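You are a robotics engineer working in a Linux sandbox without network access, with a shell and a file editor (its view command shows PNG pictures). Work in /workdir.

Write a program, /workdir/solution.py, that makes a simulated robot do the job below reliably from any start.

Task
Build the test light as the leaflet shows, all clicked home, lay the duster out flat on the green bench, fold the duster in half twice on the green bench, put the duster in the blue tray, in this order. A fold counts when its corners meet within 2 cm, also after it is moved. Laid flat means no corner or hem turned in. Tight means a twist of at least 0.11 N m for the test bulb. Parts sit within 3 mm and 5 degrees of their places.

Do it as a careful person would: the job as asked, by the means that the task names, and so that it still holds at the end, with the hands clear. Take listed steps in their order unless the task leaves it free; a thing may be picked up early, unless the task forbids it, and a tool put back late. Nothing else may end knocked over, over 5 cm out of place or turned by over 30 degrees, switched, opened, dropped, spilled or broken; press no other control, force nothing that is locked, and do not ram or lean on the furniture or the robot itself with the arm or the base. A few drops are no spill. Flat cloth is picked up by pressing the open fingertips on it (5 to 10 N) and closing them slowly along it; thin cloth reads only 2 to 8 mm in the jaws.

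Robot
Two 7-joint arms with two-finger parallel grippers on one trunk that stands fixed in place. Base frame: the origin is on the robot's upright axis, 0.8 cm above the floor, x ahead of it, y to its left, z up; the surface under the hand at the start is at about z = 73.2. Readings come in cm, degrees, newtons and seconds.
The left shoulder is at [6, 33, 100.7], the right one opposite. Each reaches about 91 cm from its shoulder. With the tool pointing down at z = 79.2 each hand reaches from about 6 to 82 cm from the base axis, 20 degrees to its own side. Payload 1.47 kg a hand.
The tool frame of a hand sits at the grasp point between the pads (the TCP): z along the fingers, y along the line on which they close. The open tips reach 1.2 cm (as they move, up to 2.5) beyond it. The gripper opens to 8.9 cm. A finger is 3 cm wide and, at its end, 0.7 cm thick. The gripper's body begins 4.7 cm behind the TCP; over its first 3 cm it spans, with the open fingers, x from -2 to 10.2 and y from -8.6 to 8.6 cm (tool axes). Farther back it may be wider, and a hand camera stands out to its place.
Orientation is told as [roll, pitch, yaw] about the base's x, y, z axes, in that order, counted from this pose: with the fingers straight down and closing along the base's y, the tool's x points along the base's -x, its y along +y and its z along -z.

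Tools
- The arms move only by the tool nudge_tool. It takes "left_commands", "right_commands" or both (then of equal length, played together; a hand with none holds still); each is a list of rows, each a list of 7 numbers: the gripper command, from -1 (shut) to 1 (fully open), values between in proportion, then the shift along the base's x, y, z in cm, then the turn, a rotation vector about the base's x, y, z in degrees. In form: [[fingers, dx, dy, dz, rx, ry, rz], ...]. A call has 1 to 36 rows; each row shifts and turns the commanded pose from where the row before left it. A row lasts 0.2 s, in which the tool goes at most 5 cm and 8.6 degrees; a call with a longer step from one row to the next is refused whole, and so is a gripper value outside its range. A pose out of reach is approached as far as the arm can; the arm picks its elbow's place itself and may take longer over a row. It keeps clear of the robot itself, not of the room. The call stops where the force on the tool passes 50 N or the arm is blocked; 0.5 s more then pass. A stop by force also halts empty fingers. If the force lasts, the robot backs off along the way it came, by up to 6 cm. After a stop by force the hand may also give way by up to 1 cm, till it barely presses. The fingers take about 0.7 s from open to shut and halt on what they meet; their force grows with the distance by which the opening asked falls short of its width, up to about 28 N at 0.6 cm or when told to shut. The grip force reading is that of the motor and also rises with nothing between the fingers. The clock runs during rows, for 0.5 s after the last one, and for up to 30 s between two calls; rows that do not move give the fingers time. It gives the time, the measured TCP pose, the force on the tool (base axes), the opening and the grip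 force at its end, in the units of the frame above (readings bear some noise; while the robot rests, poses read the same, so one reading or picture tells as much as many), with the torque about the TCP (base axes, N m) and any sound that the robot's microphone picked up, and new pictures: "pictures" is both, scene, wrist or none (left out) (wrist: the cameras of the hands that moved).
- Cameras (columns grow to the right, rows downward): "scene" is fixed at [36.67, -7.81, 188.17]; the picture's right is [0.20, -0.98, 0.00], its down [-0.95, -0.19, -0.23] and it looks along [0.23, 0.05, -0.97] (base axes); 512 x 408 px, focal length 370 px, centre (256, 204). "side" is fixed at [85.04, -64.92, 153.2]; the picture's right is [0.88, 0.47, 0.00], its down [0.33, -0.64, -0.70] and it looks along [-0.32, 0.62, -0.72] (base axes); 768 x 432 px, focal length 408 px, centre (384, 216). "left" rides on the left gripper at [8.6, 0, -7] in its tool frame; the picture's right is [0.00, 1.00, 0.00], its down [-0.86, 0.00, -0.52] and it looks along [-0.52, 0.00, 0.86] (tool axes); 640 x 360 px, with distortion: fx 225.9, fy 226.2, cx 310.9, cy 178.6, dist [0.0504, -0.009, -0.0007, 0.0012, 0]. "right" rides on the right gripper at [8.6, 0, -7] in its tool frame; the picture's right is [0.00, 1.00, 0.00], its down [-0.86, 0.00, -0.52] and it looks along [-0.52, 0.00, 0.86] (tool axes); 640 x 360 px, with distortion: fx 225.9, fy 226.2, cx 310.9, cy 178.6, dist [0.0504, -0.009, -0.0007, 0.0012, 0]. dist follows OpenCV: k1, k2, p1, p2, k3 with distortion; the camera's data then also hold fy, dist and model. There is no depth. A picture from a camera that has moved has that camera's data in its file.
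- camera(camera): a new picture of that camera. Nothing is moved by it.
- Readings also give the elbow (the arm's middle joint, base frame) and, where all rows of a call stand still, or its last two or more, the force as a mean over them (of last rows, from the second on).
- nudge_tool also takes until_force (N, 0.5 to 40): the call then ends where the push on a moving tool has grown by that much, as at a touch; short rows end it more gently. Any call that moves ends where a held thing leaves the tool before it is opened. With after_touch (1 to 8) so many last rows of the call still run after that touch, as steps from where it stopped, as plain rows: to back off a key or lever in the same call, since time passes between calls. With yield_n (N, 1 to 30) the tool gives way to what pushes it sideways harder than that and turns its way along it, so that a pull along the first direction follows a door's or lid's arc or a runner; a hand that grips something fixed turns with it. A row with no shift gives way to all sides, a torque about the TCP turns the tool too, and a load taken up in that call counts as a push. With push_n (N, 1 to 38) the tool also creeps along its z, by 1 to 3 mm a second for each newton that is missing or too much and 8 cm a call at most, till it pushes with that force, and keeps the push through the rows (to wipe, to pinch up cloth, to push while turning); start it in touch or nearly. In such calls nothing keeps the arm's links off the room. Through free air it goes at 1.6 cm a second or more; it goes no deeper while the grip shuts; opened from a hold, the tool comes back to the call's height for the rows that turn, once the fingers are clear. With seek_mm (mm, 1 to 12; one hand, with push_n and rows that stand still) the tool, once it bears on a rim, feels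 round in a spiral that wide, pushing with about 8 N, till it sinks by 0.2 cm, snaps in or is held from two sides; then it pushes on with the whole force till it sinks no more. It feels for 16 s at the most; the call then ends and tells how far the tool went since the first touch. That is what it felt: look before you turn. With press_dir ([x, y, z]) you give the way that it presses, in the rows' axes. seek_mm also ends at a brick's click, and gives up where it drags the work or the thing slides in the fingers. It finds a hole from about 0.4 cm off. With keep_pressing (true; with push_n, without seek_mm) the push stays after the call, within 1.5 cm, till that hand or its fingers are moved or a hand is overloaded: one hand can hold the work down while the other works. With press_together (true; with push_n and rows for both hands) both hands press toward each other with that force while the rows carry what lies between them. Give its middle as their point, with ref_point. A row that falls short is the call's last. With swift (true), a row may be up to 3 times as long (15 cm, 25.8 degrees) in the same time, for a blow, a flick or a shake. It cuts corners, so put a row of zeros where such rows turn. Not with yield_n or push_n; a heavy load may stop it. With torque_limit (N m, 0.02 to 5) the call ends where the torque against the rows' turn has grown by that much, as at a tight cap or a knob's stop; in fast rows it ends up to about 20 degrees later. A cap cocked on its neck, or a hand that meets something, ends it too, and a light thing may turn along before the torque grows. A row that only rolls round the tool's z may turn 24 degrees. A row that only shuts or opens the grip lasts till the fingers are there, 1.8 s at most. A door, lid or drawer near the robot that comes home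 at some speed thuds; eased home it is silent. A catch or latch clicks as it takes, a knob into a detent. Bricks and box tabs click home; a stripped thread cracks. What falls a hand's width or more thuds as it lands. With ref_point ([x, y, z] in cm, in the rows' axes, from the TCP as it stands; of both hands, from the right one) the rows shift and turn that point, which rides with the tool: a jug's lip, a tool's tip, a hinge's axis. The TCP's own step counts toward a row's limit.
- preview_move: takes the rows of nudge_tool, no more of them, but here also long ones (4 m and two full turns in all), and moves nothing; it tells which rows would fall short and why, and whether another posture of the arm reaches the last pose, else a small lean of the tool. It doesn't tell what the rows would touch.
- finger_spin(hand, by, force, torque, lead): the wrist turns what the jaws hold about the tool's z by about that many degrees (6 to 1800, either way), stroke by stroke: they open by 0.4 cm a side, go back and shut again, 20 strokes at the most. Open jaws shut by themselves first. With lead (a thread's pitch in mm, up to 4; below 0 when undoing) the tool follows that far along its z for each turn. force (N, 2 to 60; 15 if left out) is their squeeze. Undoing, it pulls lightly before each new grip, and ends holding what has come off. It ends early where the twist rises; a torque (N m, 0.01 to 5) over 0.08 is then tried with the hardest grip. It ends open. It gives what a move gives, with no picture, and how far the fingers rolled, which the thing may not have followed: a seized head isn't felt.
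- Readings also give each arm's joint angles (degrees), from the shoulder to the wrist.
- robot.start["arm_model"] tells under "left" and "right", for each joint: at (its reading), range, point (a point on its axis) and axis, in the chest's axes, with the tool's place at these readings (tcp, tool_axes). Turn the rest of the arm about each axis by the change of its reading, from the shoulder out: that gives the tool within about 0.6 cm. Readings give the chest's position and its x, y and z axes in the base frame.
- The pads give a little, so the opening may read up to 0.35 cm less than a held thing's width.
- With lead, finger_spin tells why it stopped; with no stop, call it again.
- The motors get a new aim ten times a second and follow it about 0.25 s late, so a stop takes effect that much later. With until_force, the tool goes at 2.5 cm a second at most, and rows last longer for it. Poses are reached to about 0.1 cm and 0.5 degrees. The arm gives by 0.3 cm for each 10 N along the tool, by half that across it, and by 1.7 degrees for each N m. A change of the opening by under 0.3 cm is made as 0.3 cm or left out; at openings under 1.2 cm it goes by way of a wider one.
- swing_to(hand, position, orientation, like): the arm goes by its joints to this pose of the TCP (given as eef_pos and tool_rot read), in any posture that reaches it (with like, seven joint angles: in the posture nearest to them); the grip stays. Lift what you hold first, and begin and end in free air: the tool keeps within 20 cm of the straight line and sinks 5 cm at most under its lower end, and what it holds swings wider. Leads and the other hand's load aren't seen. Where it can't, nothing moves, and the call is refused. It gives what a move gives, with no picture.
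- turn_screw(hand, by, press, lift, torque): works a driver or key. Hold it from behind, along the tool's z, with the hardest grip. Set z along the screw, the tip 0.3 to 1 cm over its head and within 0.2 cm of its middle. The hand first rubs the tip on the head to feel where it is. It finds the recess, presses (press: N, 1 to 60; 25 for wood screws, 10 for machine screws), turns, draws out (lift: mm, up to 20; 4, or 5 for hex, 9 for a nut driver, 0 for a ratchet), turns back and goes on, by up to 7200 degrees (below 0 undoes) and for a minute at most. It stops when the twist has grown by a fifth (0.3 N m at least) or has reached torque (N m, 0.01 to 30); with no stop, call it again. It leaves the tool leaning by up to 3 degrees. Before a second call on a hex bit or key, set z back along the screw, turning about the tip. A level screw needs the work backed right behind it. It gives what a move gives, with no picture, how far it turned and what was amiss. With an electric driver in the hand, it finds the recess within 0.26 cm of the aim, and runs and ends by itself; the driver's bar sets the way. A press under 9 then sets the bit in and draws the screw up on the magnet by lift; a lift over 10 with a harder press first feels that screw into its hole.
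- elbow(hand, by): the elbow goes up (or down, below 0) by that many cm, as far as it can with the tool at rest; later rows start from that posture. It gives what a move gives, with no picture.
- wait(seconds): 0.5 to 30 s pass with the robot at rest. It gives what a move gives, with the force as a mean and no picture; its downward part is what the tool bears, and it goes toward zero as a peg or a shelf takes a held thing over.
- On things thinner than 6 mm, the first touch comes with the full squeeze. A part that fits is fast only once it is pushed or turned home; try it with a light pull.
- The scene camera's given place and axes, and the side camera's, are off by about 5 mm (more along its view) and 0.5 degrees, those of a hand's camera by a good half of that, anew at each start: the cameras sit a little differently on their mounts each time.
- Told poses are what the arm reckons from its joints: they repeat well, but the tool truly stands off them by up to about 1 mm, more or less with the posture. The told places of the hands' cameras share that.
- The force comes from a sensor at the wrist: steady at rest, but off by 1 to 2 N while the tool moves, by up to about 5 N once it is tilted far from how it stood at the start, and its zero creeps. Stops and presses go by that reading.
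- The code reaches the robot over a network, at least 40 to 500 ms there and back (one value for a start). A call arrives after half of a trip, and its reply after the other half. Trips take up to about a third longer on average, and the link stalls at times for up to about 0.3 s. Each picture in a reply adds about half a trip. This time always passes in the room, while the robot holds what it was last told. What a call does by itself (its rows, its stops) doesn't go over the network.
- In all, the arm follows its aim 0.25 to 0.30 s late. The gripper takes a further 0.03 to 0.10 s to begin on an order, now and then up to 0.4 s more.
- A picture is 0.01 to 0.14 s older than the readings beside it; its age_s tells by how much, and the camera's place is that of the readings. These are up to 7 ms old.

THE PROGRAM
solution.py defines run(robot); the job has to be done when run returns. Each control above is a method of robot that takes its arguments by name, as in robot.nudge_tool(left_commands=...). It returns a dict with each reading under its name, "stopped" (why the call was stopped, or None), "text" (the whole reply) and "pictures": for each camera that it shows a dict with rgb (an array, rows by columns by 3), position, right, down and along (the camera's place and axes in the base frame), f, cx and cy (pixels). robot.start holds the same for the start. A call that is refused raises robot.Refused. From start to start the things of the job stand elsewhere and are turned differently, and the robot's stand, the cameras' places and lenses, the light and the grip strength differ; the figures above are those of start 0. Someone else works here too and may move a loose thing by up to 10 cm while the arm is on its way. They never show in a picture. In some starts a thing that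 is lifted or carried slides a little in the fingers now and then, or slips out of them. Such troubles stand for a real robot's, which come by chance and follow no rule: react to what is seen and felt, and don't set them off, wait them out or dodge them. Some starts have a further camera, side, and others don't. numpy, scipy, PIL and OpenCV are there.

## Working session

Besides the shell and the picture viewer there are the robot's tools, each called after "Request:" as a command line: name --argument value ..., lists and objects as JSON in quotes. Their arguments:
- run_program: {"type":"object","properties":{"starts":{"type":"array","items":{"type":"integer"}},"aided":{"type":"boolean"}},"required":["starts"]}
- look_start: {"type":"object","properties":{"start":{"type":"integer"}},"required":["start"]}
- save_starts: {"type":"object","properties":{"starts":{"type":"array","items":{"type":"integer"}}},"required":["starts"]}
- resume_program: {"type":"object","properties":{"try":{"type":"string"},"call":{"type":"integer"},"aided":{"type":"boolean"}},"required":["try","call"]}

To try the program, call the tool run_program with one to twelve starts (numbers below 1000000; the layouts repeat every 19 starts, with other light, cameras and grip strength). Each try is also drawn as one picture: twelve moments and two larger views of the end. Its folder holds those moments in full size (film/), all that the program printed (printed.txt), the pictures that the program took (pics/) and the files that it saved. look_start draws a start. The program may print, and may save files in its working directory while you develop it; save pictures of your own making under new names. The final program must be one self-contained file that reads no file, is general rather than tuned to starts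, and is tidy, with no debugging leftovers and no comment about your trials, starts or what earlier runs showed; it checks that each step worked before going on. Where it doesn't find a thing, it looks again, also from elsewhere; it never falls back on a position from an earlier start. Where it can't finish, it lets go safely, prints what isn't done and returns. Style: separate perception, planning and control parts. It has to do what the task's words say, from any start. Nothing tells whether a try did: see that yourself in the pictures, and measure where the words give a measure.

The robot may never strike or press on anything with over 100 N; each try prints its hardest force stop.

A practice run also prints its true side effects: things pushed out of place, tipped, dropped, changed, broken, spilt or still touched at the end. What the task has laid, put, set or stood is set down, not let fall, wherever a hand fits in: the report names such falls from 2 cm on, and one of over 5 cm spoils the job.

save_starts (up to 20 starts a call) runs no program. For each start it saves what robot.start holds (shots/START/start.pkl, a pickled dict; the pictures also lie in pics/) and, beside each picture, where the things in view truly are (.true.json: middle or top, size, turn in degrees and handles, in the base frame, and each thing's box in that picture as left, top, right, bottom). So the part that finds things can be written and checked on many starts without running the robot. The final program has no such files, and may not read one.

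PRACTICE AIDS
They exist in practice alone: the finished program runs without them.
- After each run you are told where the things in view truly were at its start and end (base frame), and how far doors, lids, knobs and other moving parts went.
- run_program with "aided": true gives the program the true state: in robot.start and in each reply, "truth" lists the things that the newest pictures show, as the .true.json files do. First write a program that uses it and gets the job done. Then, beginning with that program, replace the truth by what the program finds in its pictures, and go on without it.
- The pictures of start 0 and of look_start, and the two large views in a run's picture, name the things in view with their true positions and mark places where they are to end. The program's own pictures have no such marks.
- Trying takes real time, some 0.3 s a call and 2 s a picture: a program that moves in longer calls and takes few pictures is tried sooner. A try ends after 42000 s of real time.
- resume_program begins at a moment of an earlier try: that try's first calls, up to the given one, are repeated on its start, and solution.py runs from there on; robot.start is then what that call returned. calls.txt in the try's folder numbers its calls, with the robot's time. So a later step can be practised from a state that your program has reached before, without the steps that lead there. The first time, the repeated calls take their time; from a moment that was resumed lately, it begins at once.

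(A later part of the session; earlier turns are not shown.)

Request:
run_program --starts '[239,240,242,243,245,246,247,248,249,250,251,260]'

```text
start 239: the program ran to its end; ended at 1137 s after 665 calls; force stops 0; side effects: none; picture: runs/197_start239/film.png
truly, at the start (base frame, cm): skirt ring middle [35.9, -21.2, 75.5], turned 96.0 degrees; bulb holder middle [44.4, -2.1, 76.6], turned -153.0 degrees; test bulb middle [34.5, -3.5, 76.5], turned 70.0 degrees; switch module middle [68.8, -32.8, 75.7], turned 175.0 degrees; fuse bridge middle [61.7, -29.8, 75.3], turned 31.0 degrees; pilot neon middle [65.5, -24.1, 75.3], turned 109.0 degrees; probe terminal middle [40.8, -16.2, 75.3], turned 130.0 degrees; duster middle [57.9, 16.5, 76.1], its own corners [[50.1, 24.4, 75.5], [51.9, 14.6, 74.8], [54.8, 2.4, 77.0], [66.1, 21.0, 74.7]], 36% lying open; green bench top [59.5, -35.9, 74.6], turned -101.0 degrees; blue tray top [59.2, 39.1, 75.0], turned -101.0 degrees; solder reel middle [43.9, -45.1, 78.9], turned -101.0 degrees; folded beige shorts middle [40.2, -46.9, 77.0], turned -100.0 degrees; folded beige shorts middle [38.0, -48.0, 75.4], turned -103.0 degrees; dish middle [60.8, -54.6, 75.7], turned -101.0 degrees; red tape middle [35.8, -52.1, 78.8], turned -101.0 degrees; leaflet middle [87.2, -16.2, 87.9], turned -101.0 degrees
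truly, at the end (base frame, cm): skirt ring middle [51.8, -10.2, 79.5], turned -174.0 degrees; bulb holder middle [51.9, -10.3, 78.8], turned -62.0 degrees; test bulb middle [51.9, -10.3, 82.5], turned 140.0 degrees; switch module middle [50.7, -15.8, 78.0], turned -101.0 degrees; fuse bridge middle [51.7, -21.4, 77.9], turned 79.0 degrees; pilot neon middle [48.1, -18.9, 77.9], turned -137.0 degrees; probe terminal middle [47.5, -21.8, 77.9], turned -74.0 degrees; duster middle [60.5, 39.7, 75.3], its own corners [[54.0, 46.2, 75.5], [54.6, 47.0, 75.3], [54.7, 46.9, 75.2], [55.4, 46.8, 75.1]], 26% lying open; green bench top [59.5, -35.9, 74.6], turned -101.0 degrees; blue tray top [59.2, 39.1, 75.0], turned -101.0 degrees; red tape middle [35.8, -52.1, 78.8], turned -101.0 degrees; solder reel middle [43.9, -45.1, 78.9], turned -101.0 degrees; folded beige shorts middle [40.2, -46.9, 77.0], turned -100.0 degrees; folded beige shorts middle [38.0, -48.0, 75.4], turned -103.0 degrees; blue tray middle [59.2, 39.1, 76.0], turned -101.0 degrees; dish middle [60.8, -54.6, 75.7], turned -101.0 degrees

start 240: the program ran to its end; ended at 1736 s after 964 calls; force stops 0; side effects: none; picture: runs/197_start240/film.png
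truly, at the start (base frame, cm): skirt ring middle [38.7, -24.3, 75.9], turned -28.0 degrees; bulb holder middle [60.7, -13.8, 77.0], turned -117.0 degrees; test bulb middle [69.2, -13.1, 76.9], turned 78.0 degrees; switch module middle [48.0, -17.3, 76.1], turned -175.0 degrees; fuse bridge middle [55.5, 5.0, 75.7], turned 29.0 degrees; pilot neon middle [69.2, -2.9, 75.7], turned -84.0 degrees; probe terminal middle [38.8, -2.7, 75.7], turned 172.0 degrees; duster middle [53.1, 16.5, 76.7], its own corners [[43.2, 20.3, 75.1], [48.2, 11.2, 75.1], [52.7, 5.4, 75.1], [59.4, 22.8, 75.1]], 35% lying open; green bench top [69.0, -25.7, 75.0], turned -79.0 degrees; blue tray top [40.3, 43.7, 75.4], turned -79.0 degrees; blue tray middle [40.3, 43.7, 76.4], turned -79.0 degrees; solder reel middle [58.0, -40.0, 79.3], turned -79.0 degrees
truly, at the end (base frame, cm): skirt ring middle [52.2, -4.8, 79.9], turned 104.0 degrees; bulb holder middle [52.2, -4.8, 79.2], turned -29.0 degrees; test bulb middle [52.2, -4.8, 82.9], turned 106.0 degrees; switch module middle [53.3, -10.4, 78.4], turned -79.0 degrees; fuse bridge middle [56.2, -15.2, 78.3], turned 101.0 degrees; pilot neon middle [52.0, -14.2, 78.3], turned -136.0 degrees; probe terminal middle [52.5, -17.1, 78.3], turned -165.0 degrees; duster middle [41.0, 42.3, 75.6], its own corners [[34.3, 36.3, 76.2], [34.2, 35.8, 75.5], [34.0, 35.9, 75.5], [34.4, 36.3, 76.0]], 26% lying open; green bench top [69.0, -25.7, 75.0], turned -79.0 degrees; blue tray top [40.3, 43.7, 75.4], turned -79.0 degrees; red tape middle [53.2, -49.6, 79.2], turned -79.0 degrees; blue tray middle [40.3, 43.7, 76.4], turned -79.0 degrees; folded beige shorts middle [55.3, -43.2, 77.4], turned -78.0 degrees; solder reel middle [58.0, -40.0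, 79.3], turned -79.0 degrees; folded beige shorts middle [53.7, -45.0, 75.8], turned -80.0 degrees; dish middle [77.3, -42.4, 76.1], turned -79.0 degrees
The fuse bridge: the fingers met something; looking again.
The fuse bridge: it isn't in the fingers; looking again.
The fuse bridge: it has moved; looking again.
The duster: its hem wasn't caught well; looking again.
The duster: its hem wasn't caught well; looking again.
The duster: stopped in row 14 (left hand): the arm was blocked (forearm on something outside); the commanded pose is now the measured one; looking again.

start 242: the program ran to its end; ended at 1339 s after 678 calls; force stops 0; side effects: none; picture: runs/197_start242/film.png
truly, at the start (base frame, cm): skirt ring middle [37.0, -24.7, 74.2], turned 80.0 degrees; bulb holder middle [64.5, -8.6, 75.3], turned -143.0 degrees; test bulb middle [70.1, -20.8, 75.2], turned 147.0 degrees; switch module middle [44.7, -21.5, 74.4], turned -136.0 degrees; fuse bridge middle [71.9, -13.7, 74.0], turned -174.0 degrees; pilot neon middle [58.8, -35.2, 74.0], turned -47.0 degrees; probe terminal middle [67.3, -30.9, 74.0], turned -88.0 degrees; duster middle [55.6, 7.5, 74.9], its own corners [[47.0, 13.5, 73.3], [50.4, 4.1, 73.4], [54.2, -4.2, 74.6], [63.9, 14.2, 73.3]], 32% lying open; green bench top [65.5, -41.6, 73.3], turned -94.0 degrees; blue tray top [55.8, 32.8, 73.7], turned -94.0 degrees; solder reel middle [51.2, -52.6, 77.6], turned -94.0 degrees; blue tray middle [55.8, 32.8, 74.7], turned -94.0 degrees; folded beige shorts middle [47.7, -55.0, 75.7], turned -93.0 degrees
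truly, at the end (base frame, cm): skirt ring middle [54.7, -17.2, 78.2], turned 155.0 degrees; bulb holder middle [54.7, -17.1, 77.5], turned -69.0 degrees; test bulb middle [54.7, -17.1, 81.2], turned 89.0 degrees; switch module middle [54.3, -22.8, 76.6], turned -94.0 degrees; fuse bridge middle [55.9, -28.2, 76.6], turned -94.0 degrees; pilot neon middle [52.1, -26.1, 76.5], turned -38.0 degrees; probe terminal middle [51.8, -29.1, 76.6], turned -104.0 degrees; duster middle [54.6, 31.9, 73.9], its own corners [[61.6, 25.6, 73.8], [61.6, 26.5, 73.8], [61.8, 25.9, 73.7], [61.7, 26.6, 74.1]], 26% lying open; green bench top [65.5, -41.6, 73.3], turned -94.0 degrees; blue tray top [55.8, 32.8, 73.7], turned -94.0 degrees; red tape middle [44.1, -60.6, 77.4], turned -94.0 degrees; blue tray middle [55.8, 32.8, 74.7], turned -94.0 degrees; folded beige shorts middle [47.7, -55.0, 75.7], turned -93.0 degrees; folded beige shorts middle [45.8, -56.3, 74.0], turned -95.0 degrees; solder reel middle [51.2, -52.6, 77.6], turned -94.0 degrees

start 243: the program ran to its end; ended at 1112 s after 656 calls; force stops 0; side effects: none; picture: runs/197_start243/film.png
truly, at the start (base frame, cm): skirt ring middle [40.3, -15.8, 74.5], turned 154.0 degrees; bulb holder middle [47.6, -14.9, 75.6], turned 41.0 degrees; test bulb middle [71.5, -17.4, 75.5], turned -80.0 degrees; switch module middle [42.3, 3.6, 74.8], turned 33.0 degrees; fuse bridge middle [72.3, 3.3, 74.3], turned 74.0 degrees; pilot neon middle [53.0, -0.2, 74.3], turned -151.0 degrees; probe terminal middle [78.1, 6.5, 74.3], turned 135.0 degrees; duster middle [60.0, 13.0, 75.7], its own corners [[52.0, 18.4, 73.7], [55.0, 9.6, 73.7], [57.7, 8.0, 78.5], [62.5, 18.9, 73.7]], 23% lying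 open; green bench top [68.7, -27.0, 73.6], turned -97.0 degrees; blue tray top [62.6, 47.8, 74.0], turned -97.0 degrees; solder reel middle [53.9, -37.3, 77.9], turned -97.0 degrees; folded beige shorts middle [50.4, -39.4, 76.0], turned -96.0 degrees; folded beige shorts middle [48.3, -40.7, 74.4], turned -98.0 degrees; red tape middle [46.5, -44.9, 77.8], turned -97.0 degrees; blue tray middle [62.6, 47.8, 75.0], turned -97.0 degrees
truly, at the end (base frame, cm): skirt ring middle [59.1, -1.9, 78.5], turned -128.0 degrees; bulb holder middle [59.2, -1.9, 77.8], turned 118.0 degrees; test bulb middle [59.2, -1.9, 81.6], turned 81.0 degrees; switch module middle [58.5, -7.6, 77.0], turned -97.0 degrees; fuse bridge middle [59.8, -13.1, 76.9], turned -97.0 degrees; pilot neon middle [56.1, -10.8, 76.9], turned -85.0 degrees; probe terminal middle [55.7, -13.8, 76.9], turned -103.0 degrees; duster middle [63.9, 46.9, 74.3], its own corners [[56.2, 42.4, 74.4], [56.0, 41.8, 74.2], [55.9, 41.8, 74.1], [56.2, 42.6, 74.7]], 26% lying open; green bench top [68.7, -27.0, 73.6], turned -97.0 degrees; blue tray top [62.6, 47.8, 74.0], turned -97.0 degrees; red tape middle [46.5, -44.9, 77.8], turned -97.0 degrees; folded beige shorts middle [50.4, -39.4, 76.0], turned -96.0 degrees; solder reel middle [53.9, -37.3, 77.9], turned -97.0 degrees; folded beige shorts middle [48.3, -40.7, 74.4], turned -98.0 degrees; blue tray middle [62.6, 47.8, 75.0], turned -97.0 degrees; dish middle [71.6, -45.4, 74.7], turned -97.0 degrees

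start 245: the program ran to its end; ended at 1274 s after 607 calls; force stops 0; side effects: none; picture: runs/197_start245/film.png
truly, at the start (base frame, cm): skirt ring middle [47.5, -20.7, 74.8], turned -105.0 degrees; bulb holder middle [44.0, -10.1, 75.9], turned 86.0 degrees; test bulb middle [66.4, -5.6, 77.8], turned -78.0 degrees; switch module middle [49.1, -14.3, 75.0], turned -2.0 degrees; fuse bridge middle [70.8, 1.2, 74.6], turned 74.0 degrees; pilot neon middle [49.3, -0.8, 74.6], turned -160.0 degrees; probe terminal middle [47.4, -4.8, 74.6], turned -27.0 degrees; duster middle [58.9, 19.4, 75.4], its own corners [[50.6, 23.6, 73.9], [56.0, 15.1, 74.0], [63.3, 19.4, 76.6], [64.8, 29.7, 74.0]], 29% lying open; green bench top [72.4, -30.2, 73.9], turned -90.0 degrees; blue tray top [57.7, 43.3, 74.3], turned -90.0 degrees; solder reel middle [58.9, -42.2, 78.2], turned -90.0 degrees; folded beige shorts middle [55.6, -44.7, 76.3], turned -89.0 degrees; folded beige shorts middle [53.8, -46.2, 74.6], turned -92.0 degrees; red tape middle [52.4, -50.7, 78.0], turned -90.0 degrees; blue tray middle [57.7, 43.3, 75.3], turned -90.0 degrees
truly, at the end (base frame, cm): skirt ring middle [59.9, -6.4, 78.8], turned -16.0 degrees; bulb holder middle [60.0, -6.5, 78.1], turned 174.0 degrees; test bulb middle [60.0, -6.5, 81.8], turned 16.0 degrees; switch module middle [60.0, -12.2, 77.2], turned -90.0 degrees; fuse bridge middle [62.0, -17.5, 77.2], turned -90.0 degrees; pilot neon middle [58.0, -15.7, 77.1], turned -56.0 degrees; probe terminal middle [58.0, -18.7, 77.2], turned 54.0 degrees; duster middle [58.5, 42.7, 74.5], its own corners [[51.1, 36.7, 74.6], [51.4, 37.2, 74.5], [51.3, 36.9, 74.3], [51.3, 37.4, 74.7]], 26% lying open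; green bench top [72.4, -30.2, 73.9], turned -90.0 degrees; blue tray top [57.7, 43.3, 74.3], turned -90.0 degrees; red tape middle [52.4, -50.7, 78.0], turned -90.0 degrees; folded beige shorts middle [55.6, -44.7, 76.3], turned -89.0 degrees; solder reel middle [58.9, -42.2, 78.2], turned -90.0 degrees; folded beige shorts middle [53.8, -46.2, 74.6], turned -92.0 degrees; blue tray middle [57.7, 43.3, 75.3], turned -90.0 degrees; dish middle [77.4, -48.2, 75.0], turned -90.0 degrees

start 246: the program ran to its end; ended at 1144 s after 630 calls; force stops 0; side effects: none; picture: runs/197_start246/film.png
truly, at the start (base frame, cm): skirt ring middle [39.2, -20.0, 75.3], turned -164.0 degrees; bulb holder middle [57.1, -4.7, 76.4], turned -81.0 degrees; test bulb middle [68.7, -20.5, 76.3], turned -95.0 degrees; switch module middle [51.4, -2.7, 75.6], turned 167.0 degrees; fuse bridge middle [40.7, -5.2, 75.1], turned -162.0 degrees; pilot neon middle [46.8, -15.8, 75.1], turned 110.0 degrees; probe terminal middle [62.4, -30.7, 75.1], turned 97.0 degrees; duster middle [58.7, 15.2, 76.4], its own corners [[51.6, 22.6, 74.5], [53.3, 13.7, 74.5], [58.7, 11.4, 77.6], [65.3, 20.8, 74.5]], 26% lying open; green bench top [66.4, -36.7, 74.4], turned -98.0 degrees; blue tray top [62.1, 38.2, 74.8], turned -98.0 degrees; solder reel middle [51.3, -46.6, 78.7], turned -98.0 degrees; folded beige shorts middle [47.8, -48.7, 76.8], turned -97.0 degrees; folded beige shorts middle [45.7, -49.9, 75.2], turned -100.0 degrees; red tape middle [43.7, -54.1, 78.6], turned -98.0 degrees; dish middle [68.8, -55.2, 75.5], turned -98.0 degrees
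truly, at the end (base frame, cm): skirt ring middle [57.4, -11.5, 79.3], turned -78.0 degrees; bulb holder middle [57.4, -11.4, 78.6], turned 5.0 degrees; test bulb middle [57.4, -11.4, 82.4], turned 25.0 degrees; switch module middle [56.6, -17.1, 77.8], turned -98.0 degrees; fuse bridge middle [57.8, -22.6, 77.7], turned 82.0 degrees; pilot neon middle [54.1, -20.3, 77.7], turned -88.0 degrees; probe terminal middle [53.7, -23.2, 77.7], turned -82.0 degrees; duster middle [63.0, 38.8, 75.1], its own corners [[56.6, 45.5, 75.1], [56.6, 45.4, 75.0], [56.6, 45.7, 74.9], [56.6, 44.9, 75.2]], 26% lying open; green bench top [66.4, -36.7, 74.4], turned -98.0 degrees; blue tray top [62.1, 38.2, 74.8], turned -98.0 degrees; red tape middle [43.7, -54.1, 78.6], turned -98.0 degrees; folded beige shorts middle [47.8, -48.7, 76.8], turned -97.0 degrees; blue tray middle [62.1, 38.2, 75.8], turned -98.0 degrees; solder reel middle [51.3, -46.6, 78.7], turned -98.0 degrees; folded beige shorts middle [45.7, -49.9, 75.2], turned -100.0 degrees; dish middle [68.8, -55.2, 75.5], turned -98.0 degrees

start 247: the program ran to its end; ended at 1160 s after 621 calls; force stops 0; side effects: none; picture: runs/197_start247/film.png
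truly, at the start (base frame, cm): skirt ring middle [49.9, 7.2, 75.0], turned -20.0 degrees; bulb holder middle [47.7, -13.7, 76.1], turned -111.0 degrees; test bulb middle [46.7, -5.9, 76.0], turned -150.0 degrees; switch module middle [41.1, -17.2, 75.2], turned -87.0 degrees; fuse bridge middle [73.8, -14.7, 74.8], turned 166.0 degrees; pilot neon middle [56.5, 2.7, 74.8], turned -66.0 degrees; probe terminal middle [74.8, -7.2, 74.8], turned -104.0 degrees; duster middle [63.7, 20.2, 75.9], its own corners [[54.6, 23.7, 74.1], [59.8, 17.1, 74.2], [67.5, 6.4, 75.3], [69.7, 28.3, 74.1]], 32% lying open; green bench top [69.8, -27.5, 74.1], turned -94.0 degrees; blue tray top [60.3, 47.0, 74.5], turned -94.0 degrees; solder reel middle [55.4, -38.4, 78.4], turned -94.0 degrees; folded beige shorts middle [52.0, -40.7, 76.5], turned -93.0 degrees; folded beige shorts middle [50.0, -42.1, 74.8], turned -96.0 degrees; red tape middle [48.3, -46.4, 78.2], turned -94.0 degrees
truly, at the end (base frame, cm): skirt ring middle [59.1, -2.8, 79.0], turned 76.0 degrees; bulb holder middle [59.1, -2.9, 78.3], turned -16.0 degrees; test bulb middle [59.1, -2.9, 82.0], turned 98.0 degrees; switch module middle [58.7, -8.6, 77.4], turned -94.0 degrees; fuse bridge middle [60.3, -14.0, 77.4], turned 86.0 degrees; pilot neon middle [56.4, -11.9, 77.3], turned -110.0 degrees; probe terminal middle [56.2, -14.9, 77.4], turned -105.0 degrees; duster middle [61.4, 47.6, 74.8], its own corners [[54.5, 53.7, 74.6], [54.4, 53.0, 74.8], [54.3, 53.0, 74.9], [54.7, 53.6, 74.5]], 26% lying open; green bench top [69.8, -27.5, 74.1], turned -94.0 degrees; blue tray top [60.3, 47.0, 74.5], turned -94.0 degrees; red tape middle [48.3, -46.4, 78.2], turned -94.0 degrees; folded beige shorts middle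 [52.0, -40.7, 76.5], turned -93.0 degrees; solder reel middle [55.4, -38.4, 78.4], turned -94.0 degrees; folded beige shorts middle [50.0, -42.1, 74.8], turned -96.0 degrees; blue tray middle [60.3, 47.0, 75.5], turned -94.0 degrees; dish middle [73.4, -45.8, 75.2], turned -94.0 degrees

start 248: the program ran to its end; ended at 1518 s after 809 calls; force stops 0; side effects: none; picture: runs/197_start248/film.png
truly, at the start (base frame, cm): skirt ring middle [48.5, 15.6, 75.9], turned 155.0 degrees; bulb holder middle [55.8, -3.5, 77.0], turned 42.0 degrees; test bulb middle [80.1, 10.7, 76.8], turned -124.0 degrees; switch module middle [53.6, 4.4, 76.1], turned -50.0 degrees; fuse bridge middle [79.0, -8.8, 75.7], turned -92.0 degrees; pilot neon middle [67.8, 20.5, 75.7], turned 148.0 degrees; probe terminal middle [86.4, -6.2, 75.7], turned -98.0 degrees; duster middle [57.4, 40.2, 76.6], its own corners [[49.4, 44.3, 75.0], [53.4, 37.1, 75.1], [60.0, 35.4, 78.5], [65.6, 47.8, 75.2]], 31% lying open; green bench top [77.6, -9.8, 75.0], turned -86.0 degrees; blue tray top [57.6, 62.5, 75.4], turned -86.0 degrees; solder reel middle [65.0, -22.7, 79.3], turned -86.0 degrees; folded beige shorts middle [61.9, -25.5, 77.4], turned -85.0 degrees; red tape middle [59.1, -31.6, 79.1], turned -86.0 degrees; folded beige shorts middle [60.2, -27.1, 75.7], turned -87.0 degrees
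truly, at the end (base frame, cm): skirt ring middle [63.5, 13.0, 79.9], turned -118.0 degrees; bulb holder middle [63.5, 13.0, 79.2], turned 135.0 degrees; test bulb middle [63.5, 13.0, 82.9], turned 108.0 degrees; switch module middle [63.9, 7.3, 78.3], turned -86.0 degrees; fuse bridge middle [66.3, 2.1, 78.3], turned 94.0 degrees; pilot neon middle [62.2, 3.7, 78.2], turned 102.0 degrees; probe terminal middle [62.4, 0.7, 78.3], turned -48.0 degrees; duster middle [58.1, 63.4, 75.6], its own corners [[50.7, 68.8, 75.4], [50.6, 68.9, 75.5], [50.7, 68.8, 75.6], [51.2, 68.4, 75.9]], 26% lying open; green bench top [77.6, -9.8, 75.0], turned -86.0 degrees; blue tray top [57.6, 62.5, 75.4], turned -86.0 degrees; red tape middle [59.1, -31.6, 79.1], turned -86.0 degrees; folded beige shorts middle [61.9, -25.5, 77.4], turned -85.0 degrees; solder reel middle [65.0, -22.7, 79.3], turned -86.0 degrees; folded beige shorts middle [60.2, -27.1, 75.7], turned -87.0 degrees; blue tray middle [57.6, 62.5, 76.4], turned -86.0 degrees; dish middle [83.9, -27.4, 76.1], turned -86.0 degrees
The test bulb: it has moved; looking again.
The probe terminal: it isn't in the fingers; looking again.

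start 249: the program ran to its end; ended at 1223 s after 678 calls; force stops 0; side effects: none; picture: runs/197_start249/film.png
truly, at the start (base frame, cm): skirt ring middle [35.4, -9.9, 73.9], turned -144.0 degrees; bulb holder middle [39.5, 15.2, 75.0], turned -82.0 degrees; test bulb middle [35.4, 6.1, 74.9], turned 133.0 degrees; switch module middle [51.9, 8.6, 74.2], turned 60.0 degrees; fuse bridge middle [46.0, 11.0, 73.7], turned 31.0 degrees; pilot neon middle [69.4, -6.5, 73.7], turned -53.0 degrees; probe terminal middle [60.6, 12.5, 73.7], turned 27.0 degrees; duster middle [56.8, 24.1, 74.7], its own corners [[51.5, 32.8, 73.1], [51.4, 22.5, 73.1], [57.4, 18.9, 76.6], [66.0, 29.5, 73.1]], 30% lying open; green bench top [62.1, -21.7, 73.0], turned -93.0 degrees; blue tray top [50.8, 52.5, 73.4], turned -93.0 degrees; solder reel middle [48.0, -33.0, 77.3], turned -93.0 degrees; folded beige shorts middle [44.6, -35.4, 75.4], turned -92.0 degrees; folded beige shorts middle [42.7, -36.8, 73.8], turned -94.0 degrees; red tape middle [41.1, -41.1, 77.2], turned -93.0 degrees; blue tray middle [50.8, 52.5, 74.4], turned -93.0 degrees
truly, at the end (base frame, cm): skirt ring middle [50.9, 2.6, 77.9], turned -49.0 degrees; bulb holder middle [50.8, 2.6, 77.2], turned 11.0 degrees; test bulb middle [50.8, 2.6, 81.0], turned -144.0 degrees; switch module middle [50.5, -3.1, 76.4], turned -93.0 degrees; fuse bridge middle [52.3, -8.5, 76.3], turned 87.0 degrees; pilot neon middle [48.4, -6.5, 76.3], turned -126.0 degrees; probe terminal middle [48.2, -9.5, 76.3], turned -104.0 degrees; duster middle [51.8, 53.0, 73.7], its own corners [[44.9, 59.6, 73.5], [45.0, 58.9, 73.7], [44.9, 58.8, 73.8], [45.2, 59.6, 73.5]], 26% lying open; green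 bench top [62.1, -21.7, 73.0], turned -93.0 degrees; blue tray top [50.8, 52.5, 73.4], turned -93.0 degrees; red tape middle [41.1, -41.1, 77.2], turned -93.0 degrees; solder reel middle [48.0, -33.0, 77.3], turned -93.0 degrees; folded beige shorts middle [44.6, -35.4, 75.4], turned -92.0 degrees; folded beige shorts middle [42.7, -36.8, 73.8], turned -94.0 degrees; blue tray middle [50.8, 52.5, 74.4], turned -93.0 degrees; dish middle [66.2, -39.9, 74.1], turned -93.0 degrees

start 250: the program ran to its end; ended at 1234 s after 647 calls; force stops 0; side effects: none; picture: runs/197_start250/film.png
truly, at the start (base frame, cm): skirt ring middle [37.4, -26.3, 74.3], turned 69.0 degrees; bulb holder middle [42.4, 4.3, 75.4], turned -37.0 degrees; test bulb middle [54.0, -4.7, 75.3], turned 40.0 degrees; switch module middle [44.3, -7.7, 74.6], turned 173.0 degrees; fuse bridge middle [34.6, -18.3, 74.1], turned -163.0 degrees; pilot neon middle [31.3, -12.6, 74.1], turned -121.0 degrees; probe terminal middle [61.7, -35.2, 74.1], turned 73.0 degrees; duster middle [46.4, 14.1, 75.4], its own corners [[43.4, 23.8, 73.5], [40.3, 14.0, 73.5], [46.2, 12.5, 76.7], [56.0, 15.1, 73.6]], 27% lying open; green bench top [59.1, -35.8, 73.4], turned -97.0 degrees; blue tray top [53.3, 39.0, 73.8], turned -97.0 degrees; solder reel middle [44.3, -46.0, 77.8], turned -97.0 degrees; folded beige shorts middle [40.7, -48.2, 75.8], turned -96.0 degrees; folded beige shorts middle [38.7, -49.4, 74.2], turned -98.0 degrees; red tape middle [36.8, -53.7, 77.6], turned -97.0 degrees
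truly, at the end (base frame, cm): skirt ring middle [49.7, -10.7, 78.3], turned 157.0 degrees; bulb holder middle [49.6, -10.7, 77.6], turned 50.0 degrees; test bulb middle [49.6, -10.7, 81.4], turned 116.0 degrees; switch module middle [48.9, -16.4, 76.8], turned -97.0 degrees; fuse bridge middle [50.3, -21.9, 76.7], turned -97.0 degrees; pilot neon middle [46.5, -19.6, 76.7], turned 90.0 degrees; probe terminal middle [46.2, -22.6, 76.7], turned -80.0 degrees; duster middle [53.7, 38.7, 74.1], its own corners [[46.4, 33.1, 74.0], [46.8, 32.7, 74.1], [46.7, 32.8, 74.1], [46.9, 33.0, 73.9]], 26% lying open; green bench top [59.1, -35.8, 73.4], turned -97.0 degrees; blue tray top [53.3, 39.0, 73.8], turned -97.0 degrees; red tape middle [36.8, -53.7, 77.6], turned -97.0 degrees; solder reel middle [44.3, -46.0, 77.8], turned -97.0 degrees; folded beige shorts middle [40.7, -48.2, 75.8], turned -96.0 degrees; folded beige shorts middle [38.7, -49.4, 74.2], turned -98.0 degrees; blue tray middle [53.3, 39.0, 74.8], turned -97.0 degrees; dish middle [61.9, -54.2, 74.5], turned -97.0 degrees

start 251: the program ran to its end; ended at 1234 s after 649 calls; force stops 0; side effects: none; picture: runs/197_start251/film.png
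truly, at the start (base frame, cm): skirt ring middle [35.9, -24.2, 74.2], turned 78.0 degrees; bulb holder middle [42.2, 2.9, 75.3], turned -35.0 degrees; test bulb middle [66.7, 3.6, 75.3], turned 118.0 degrees; switch module middle [43.8, -22.6, 74.5], turned 171.0 degrees; fuse bridge middle [38.2, -12.1, 74.0], turned -1.0 degrees; pilot neon middle [37.5, -6.5, 74.0], turned 15.0 degrees; probe terminal middle [57.4, -13.9, 74.0], turned 80.0 degrees; duster middle [56.2, 17.5, 75.1], its own corners [[49.1, 25.4, 73.6], [50.8, 15.9, 73.5], [56.4, 13.4, 76.8], [62.1, 22.8, 73.4]], 27% lying open; green bench top [63.7, -33.4, 73.4], turned -93.0 degrees; blue tray top [51.9, 40.6, 73.7], turned -93.0 degrees; solder reel middle [49.6, -44.8, 77.7], turned -93.0 degrees; folded beige shorts middle [46.3, -47.3, 75.8], turned -91.0 degrees; folded beige shorts middle [44.3, -48.7, 74.1], turned -94.0 degrees; red tape middle [42.8, -53.0, 77.5], turned -93.0 degrees
truly, at the end (base frame, cm): skirt ring middle [52.2, -9.1, 78.2], turned -178.0 degrees; bulb holder middle [52.2, -9.2, 77.5], turned 55.0 degrees; test bulb middle [52.2, -9.2, 81.3], turned 127.0 degrees; switch module middle [52.0, -14.9, 76.7], turned 88.0 degrees; fuse bridge middle [53.7, -20.3, 76.7], turned 87.0 degrees; pilot neon middle [49.8, -18.3, 76.6], turned -31.0 degrees; probe terminal middle [49.7, -21.3, 76.7], turned -106.0 degrees; duster middle [51.1, 39.9, 74.0], its own corners [[58.0, 33.9, 74.4], [58.0, 33.5, 74.3], [57.9, 33.6, 73.8], [58.0, 34.4, 73.8]], 26% lying open; green bench top [63.7, -33.4, 73.4], turned -93.0 degrees; blue tray top [51.9, 40.6, 73.7], turned -93.0 degrees; red tape middle [42.8, -53.0, 77.5], turned -93.0 degrees; blue tray middle [51.9, 40.6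, 74.7], turned -93.0 degrees; folded beige shorts middle [46.3, -47.3, 75.8], turned -91.0 degrees; solder reel middle [49.6, -44.8, 77.7], turned -93.0 degrees; folded beige shorts middle [44.3, -48.7, 74.1], turned -94.0 degrees; dish middle [67.9, -51.7, 74.4], turned -93.0 degrees
The bulb holder: it has moved; looking again.

start 260: the program ran to its end; ended at 1322 s after 716 calls; force stops 0; side effects: none; picture: runs/197_start260/film.png
truly, at the start (base frame, cm): skirt ring middle [44.8, 17.8, 75.0], turned 63.0 degrees; bulb holder middle [45.7, -5.9, 76.1], turned -135.0 degrees; test bulb middle [68.5, -9.5, 76.1], turned -145.0 degrees; switch module middle [42.1, 3.1, 75.3], turned -56.0 degrees; fuse bridge middle [74.6, 16.6, 74.8], turned 82.0 degrees; pilot neon middle [62.9, 12.9, 74.8], turned -58.0 degrees; probe terminal middle [51.3, -3.5, 74.8], turned 153.0 degrees; duster middle [53.4, 31.2, 76.4], its own corners [[45.1, 31.8, 74.2], [50.7, 27.1, 74.3], [53.4, 28.1, 78.4], [58.7, 40.9, 74.2]], 26% lying open; green bench top [71.8, -16.1, 74.1], turned -85.0 degrees; blue tray top [51.1, 56.0, 74.5], turned -85.0 degrees; solder reel middle [59.3, -29.1, 78.5], turned -85.0 degrees; folded beige shorts middle [56.2, -31.9, 76.5], turned -84.0 degrees; folded beige shorts middle [54.5, -33.5, 74.9], turned -87.0 degrees; red tape middle [53.5, -38.1, 78.3], turned -85.0 degrees; blue tray middle [51.1, 56.0, 75.5], turned -85.0 degrees
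truly, at the end (base frame, cm): skirt ring middle [57.4, 6.6, 79.0], turned 151.0 degrees; bulb holder middle [57.5, 6.6, 78.3], turned -45.0 degrees; test bulb middle [57.5, 6.6, 82.1], turned -6.0 degrees; switch module middle [57.9, 0.9, 77.5], turned -85.0 degrees; fuse bridge middle [60.3, -4.2, 77.4], turned 95.0 degrees; pilot neon middle [56.2, -2.8, 77.4], turned 32.0 degrees; probe terminal middle [56.4, -5.8, 77.4], turned -160.0 degrees; duster middle [52.0, 55.5, 74.8], its own corners [[45.6, 48.8, 74.8], [45.4, 49.2, 74.7], [45.4, 48.9, 74.6], [45.7, 49.3, 75.0]], 26% lying open; green bench top [71.8, -16.1, 74.1], turned -85.0 degrees; blue tray top [51.1, 56.0, 74.5], turned -85.0 degrees; red tape middle [53.5, -38.1, 78.3], turned -85.0 degrees; folded beige shorts middle [56.2, -31.9, 76.5], turned -84.0 degrees; solder reel middle [59.3, -29.1, 78.5], turned -85.0 degrees; folded beige shorts middle [54.5, -33.5, 74.9], turned -87.0 degrees; blue tray middle [51.1, 56.0, 75.5], turned -85.0 degrees; dish middle [78.2, -33.6, 75.2], turned -85.0 degrees
The test bulb: it can't be set down; looking again.
```

```bash
cd /workdir && cmp solution.py runs/197_start240/solution.py && echo same && grep -nE "^(import|from) " solution.py | tr '\n' ';'; echo; grep -niE "truth|pickle|open\(|imwrite|/workdir|debug|start [0-9]|earlier run|trial" solution.py; python - <<'E'
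import numpy as np, itertools
D={239:([[54.0,46.2,75.5],[54.6,47.0,75.3],[54.7,46.9,75.2],[55.4,46.8,75.1]],74.6,[79.5,78.8,82.5,78.0,77.9,77.9,77.9]),
240:([[34.3,36.3,76.2],[34.2,35.8,75.5],[34.0,35.9,75.5],[34.4,36.3,76.0]],75.0,[79.9,79.2,82.9,78.4,78.3,78.3,78.3]),
242:([[61.6,25.6,73.8],[61.6,26.5,73.8],[61.8,25.9,73.7],[61.7,26.6,74.1]],73.3,[78.2,77.5,81.2,76.6,76.6,76.5,76.6]),
243:([[56.2,42.4,74.4],[56.0,41.8,74.2],[55.9,41.8,74.1],[56.2,42.6,74.7]],73.6,[78.5,77.8,81.6,77.0,76.9,76.9,76.9]),
245:([[51.1,36.7,74.6],[51.4,37.2,74.5],[51.3,36.9,74.3],[51.3,37.4,74.7]],73.9,[78.8,78.1,81.8,77.2,77.2,77.1,77.2]),
246:([[56.6,45.5,75.1],[56.6,45.4,75.0],[56.6,45.7,74.9],[56.6,44.9,75.2]],74.4,[79.3,78.6,82.4,77.8,77.7,77.7,77.7]),
247:([[54.5,53.7,74.6],[54.4,53.0,74.8],[54.3,53.0,74.9],[54.7,53.6,74.5]],74.1,[79.0,78.3,82.0,77.4,77.4,77.3,77.4]),
248:([[50.7,68.8,75.4],[50.6,68.9,75.5],[50.7,68.8,75.6],[51.2,68.4,75.9]],75.0,[79.9,79.2,82.9,78.3,78.3,78.2,78.3]),
249:([[44.9,59.6,73.5],[45.0,58.9,73.7],[44.9,58.8,73.8],[45.2,59.6,73.5]],73.0,[77.9,77.2,81.0,76.4,76.3,76.3,76.3]),
250:([[46.4,33.1,74.0],[46.8,32.7,74.1],[46.7,32.8,74.1],[46.9,33.0,73.9]],73.4,[78.3,77.6,81.4,76.8,76.7,76.7,76.7]),
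251:([[58.0,33.9,74.4],[58.0,33.5,74.3],[57.9,33.6,73.8],[58.0,34.4,73.8]],73.4,[78.2,77.5,81.3,76.7,76.7,76.6,76.7]),
260:([[45.6,48.8,74.8],[45.4,49.2,74.7],[45.4,48.9,74.6],[45.7,49.3,75.0]],74.1,[79.0,78.3,82.1,77.5,77.4,77.4,77.4])}
print({k:round(float(max(np.linalg.norm(np.subtract(a,b)) for a,b in itertools.combinations(v[0],2))),1) for k,v in D.items()})
H=np.array([np.subtract(v[2],v[1]) for v in D.values()]); print('heights',H.min(0).round(1),H.max(0).round(1))
E
python dev/lastp.py 197:240 -30 0
```

```text
same
7:import itertools;8:import re;9:from contextlib import contextmanager, suppress;10:from copy import copy;11:from dataclasses import dataclass;12:from functools import cached_property;14:import cv2;15:import numpy as np;16:from scipy import ndimage, optimize;17:from scipy.spatial import ConvexHull, cKDTree;18:from scipy.spatial.transform import Rotation;
{239: 1.6, 240: 0.9, 242: 1.0, 243: 1.0, 245: 0.7, 246: 0.9, 247: 0.8, 248: 0.9, 249: 0.9, 250: 0.6, 251: 1.0, 260: 0.6}
heights [4.8 4.1 7.9 3.3 3.3 3.2 3.3] [4.9 4.2 8.  3.4 3.3 3.3 3.3]
```

View /workdir/runs/197_start240/film.png

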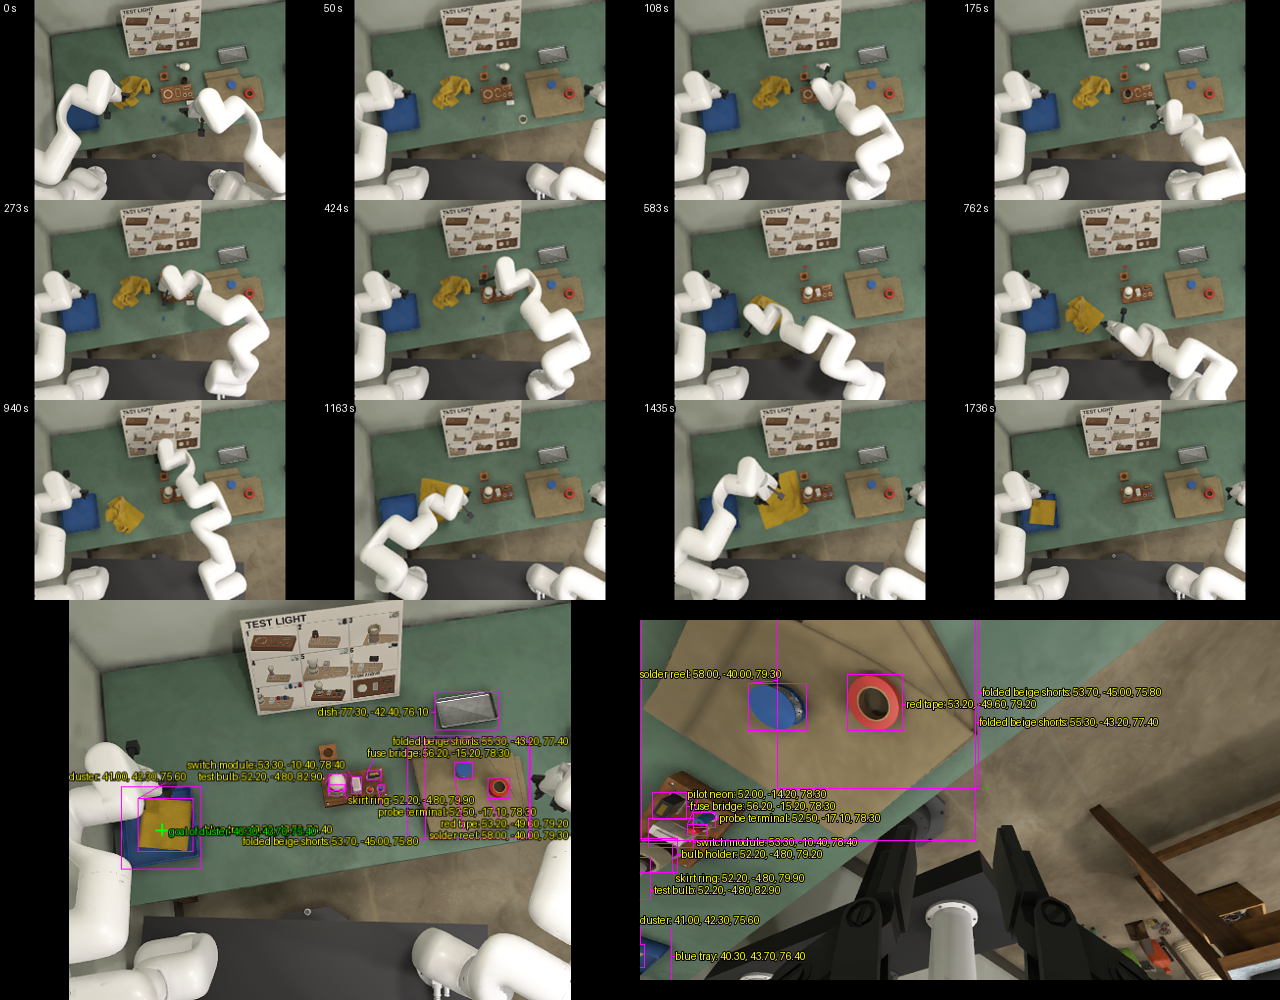

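View /workdir/m.png

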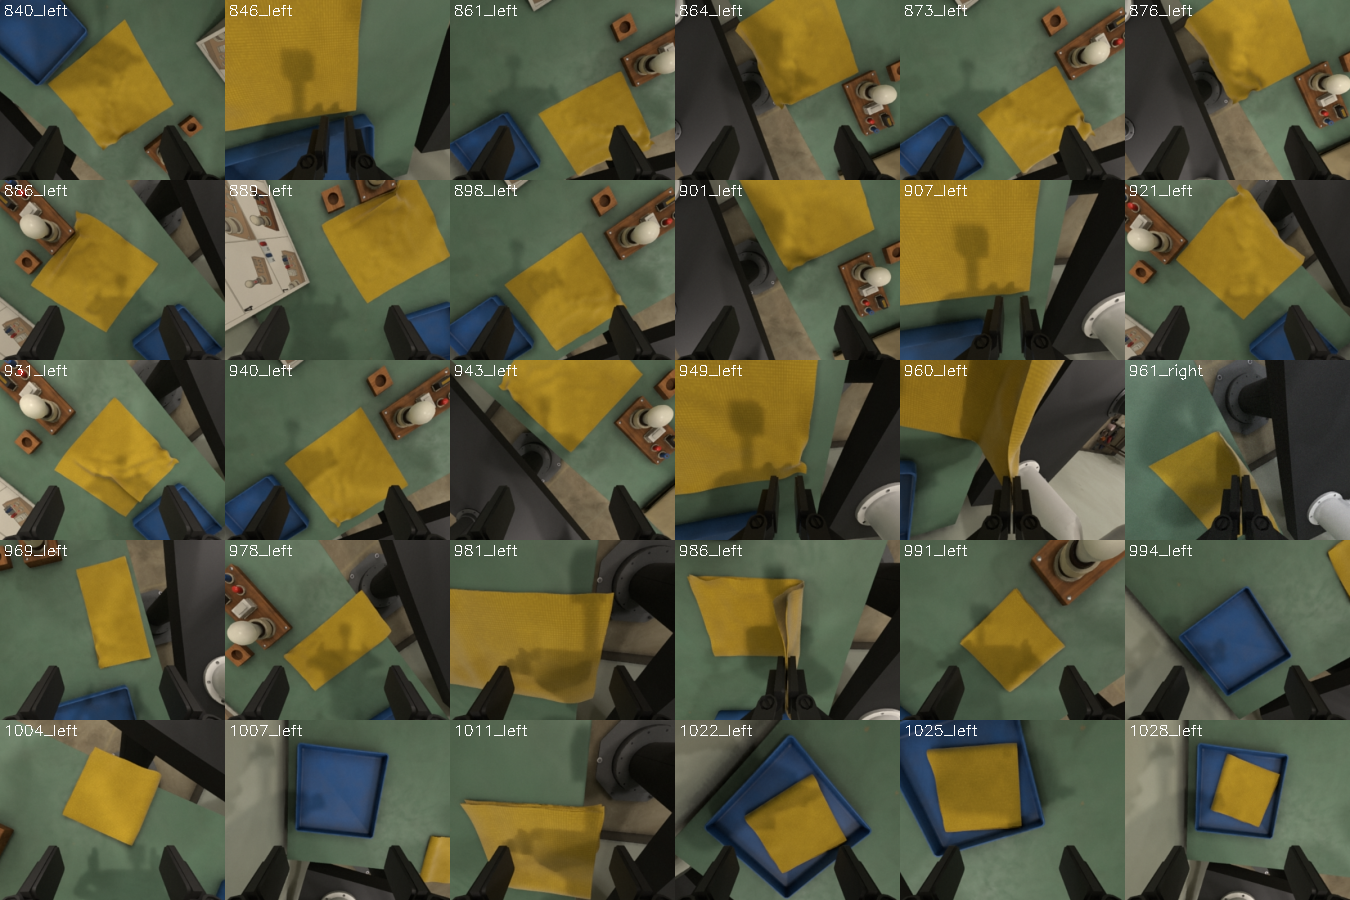

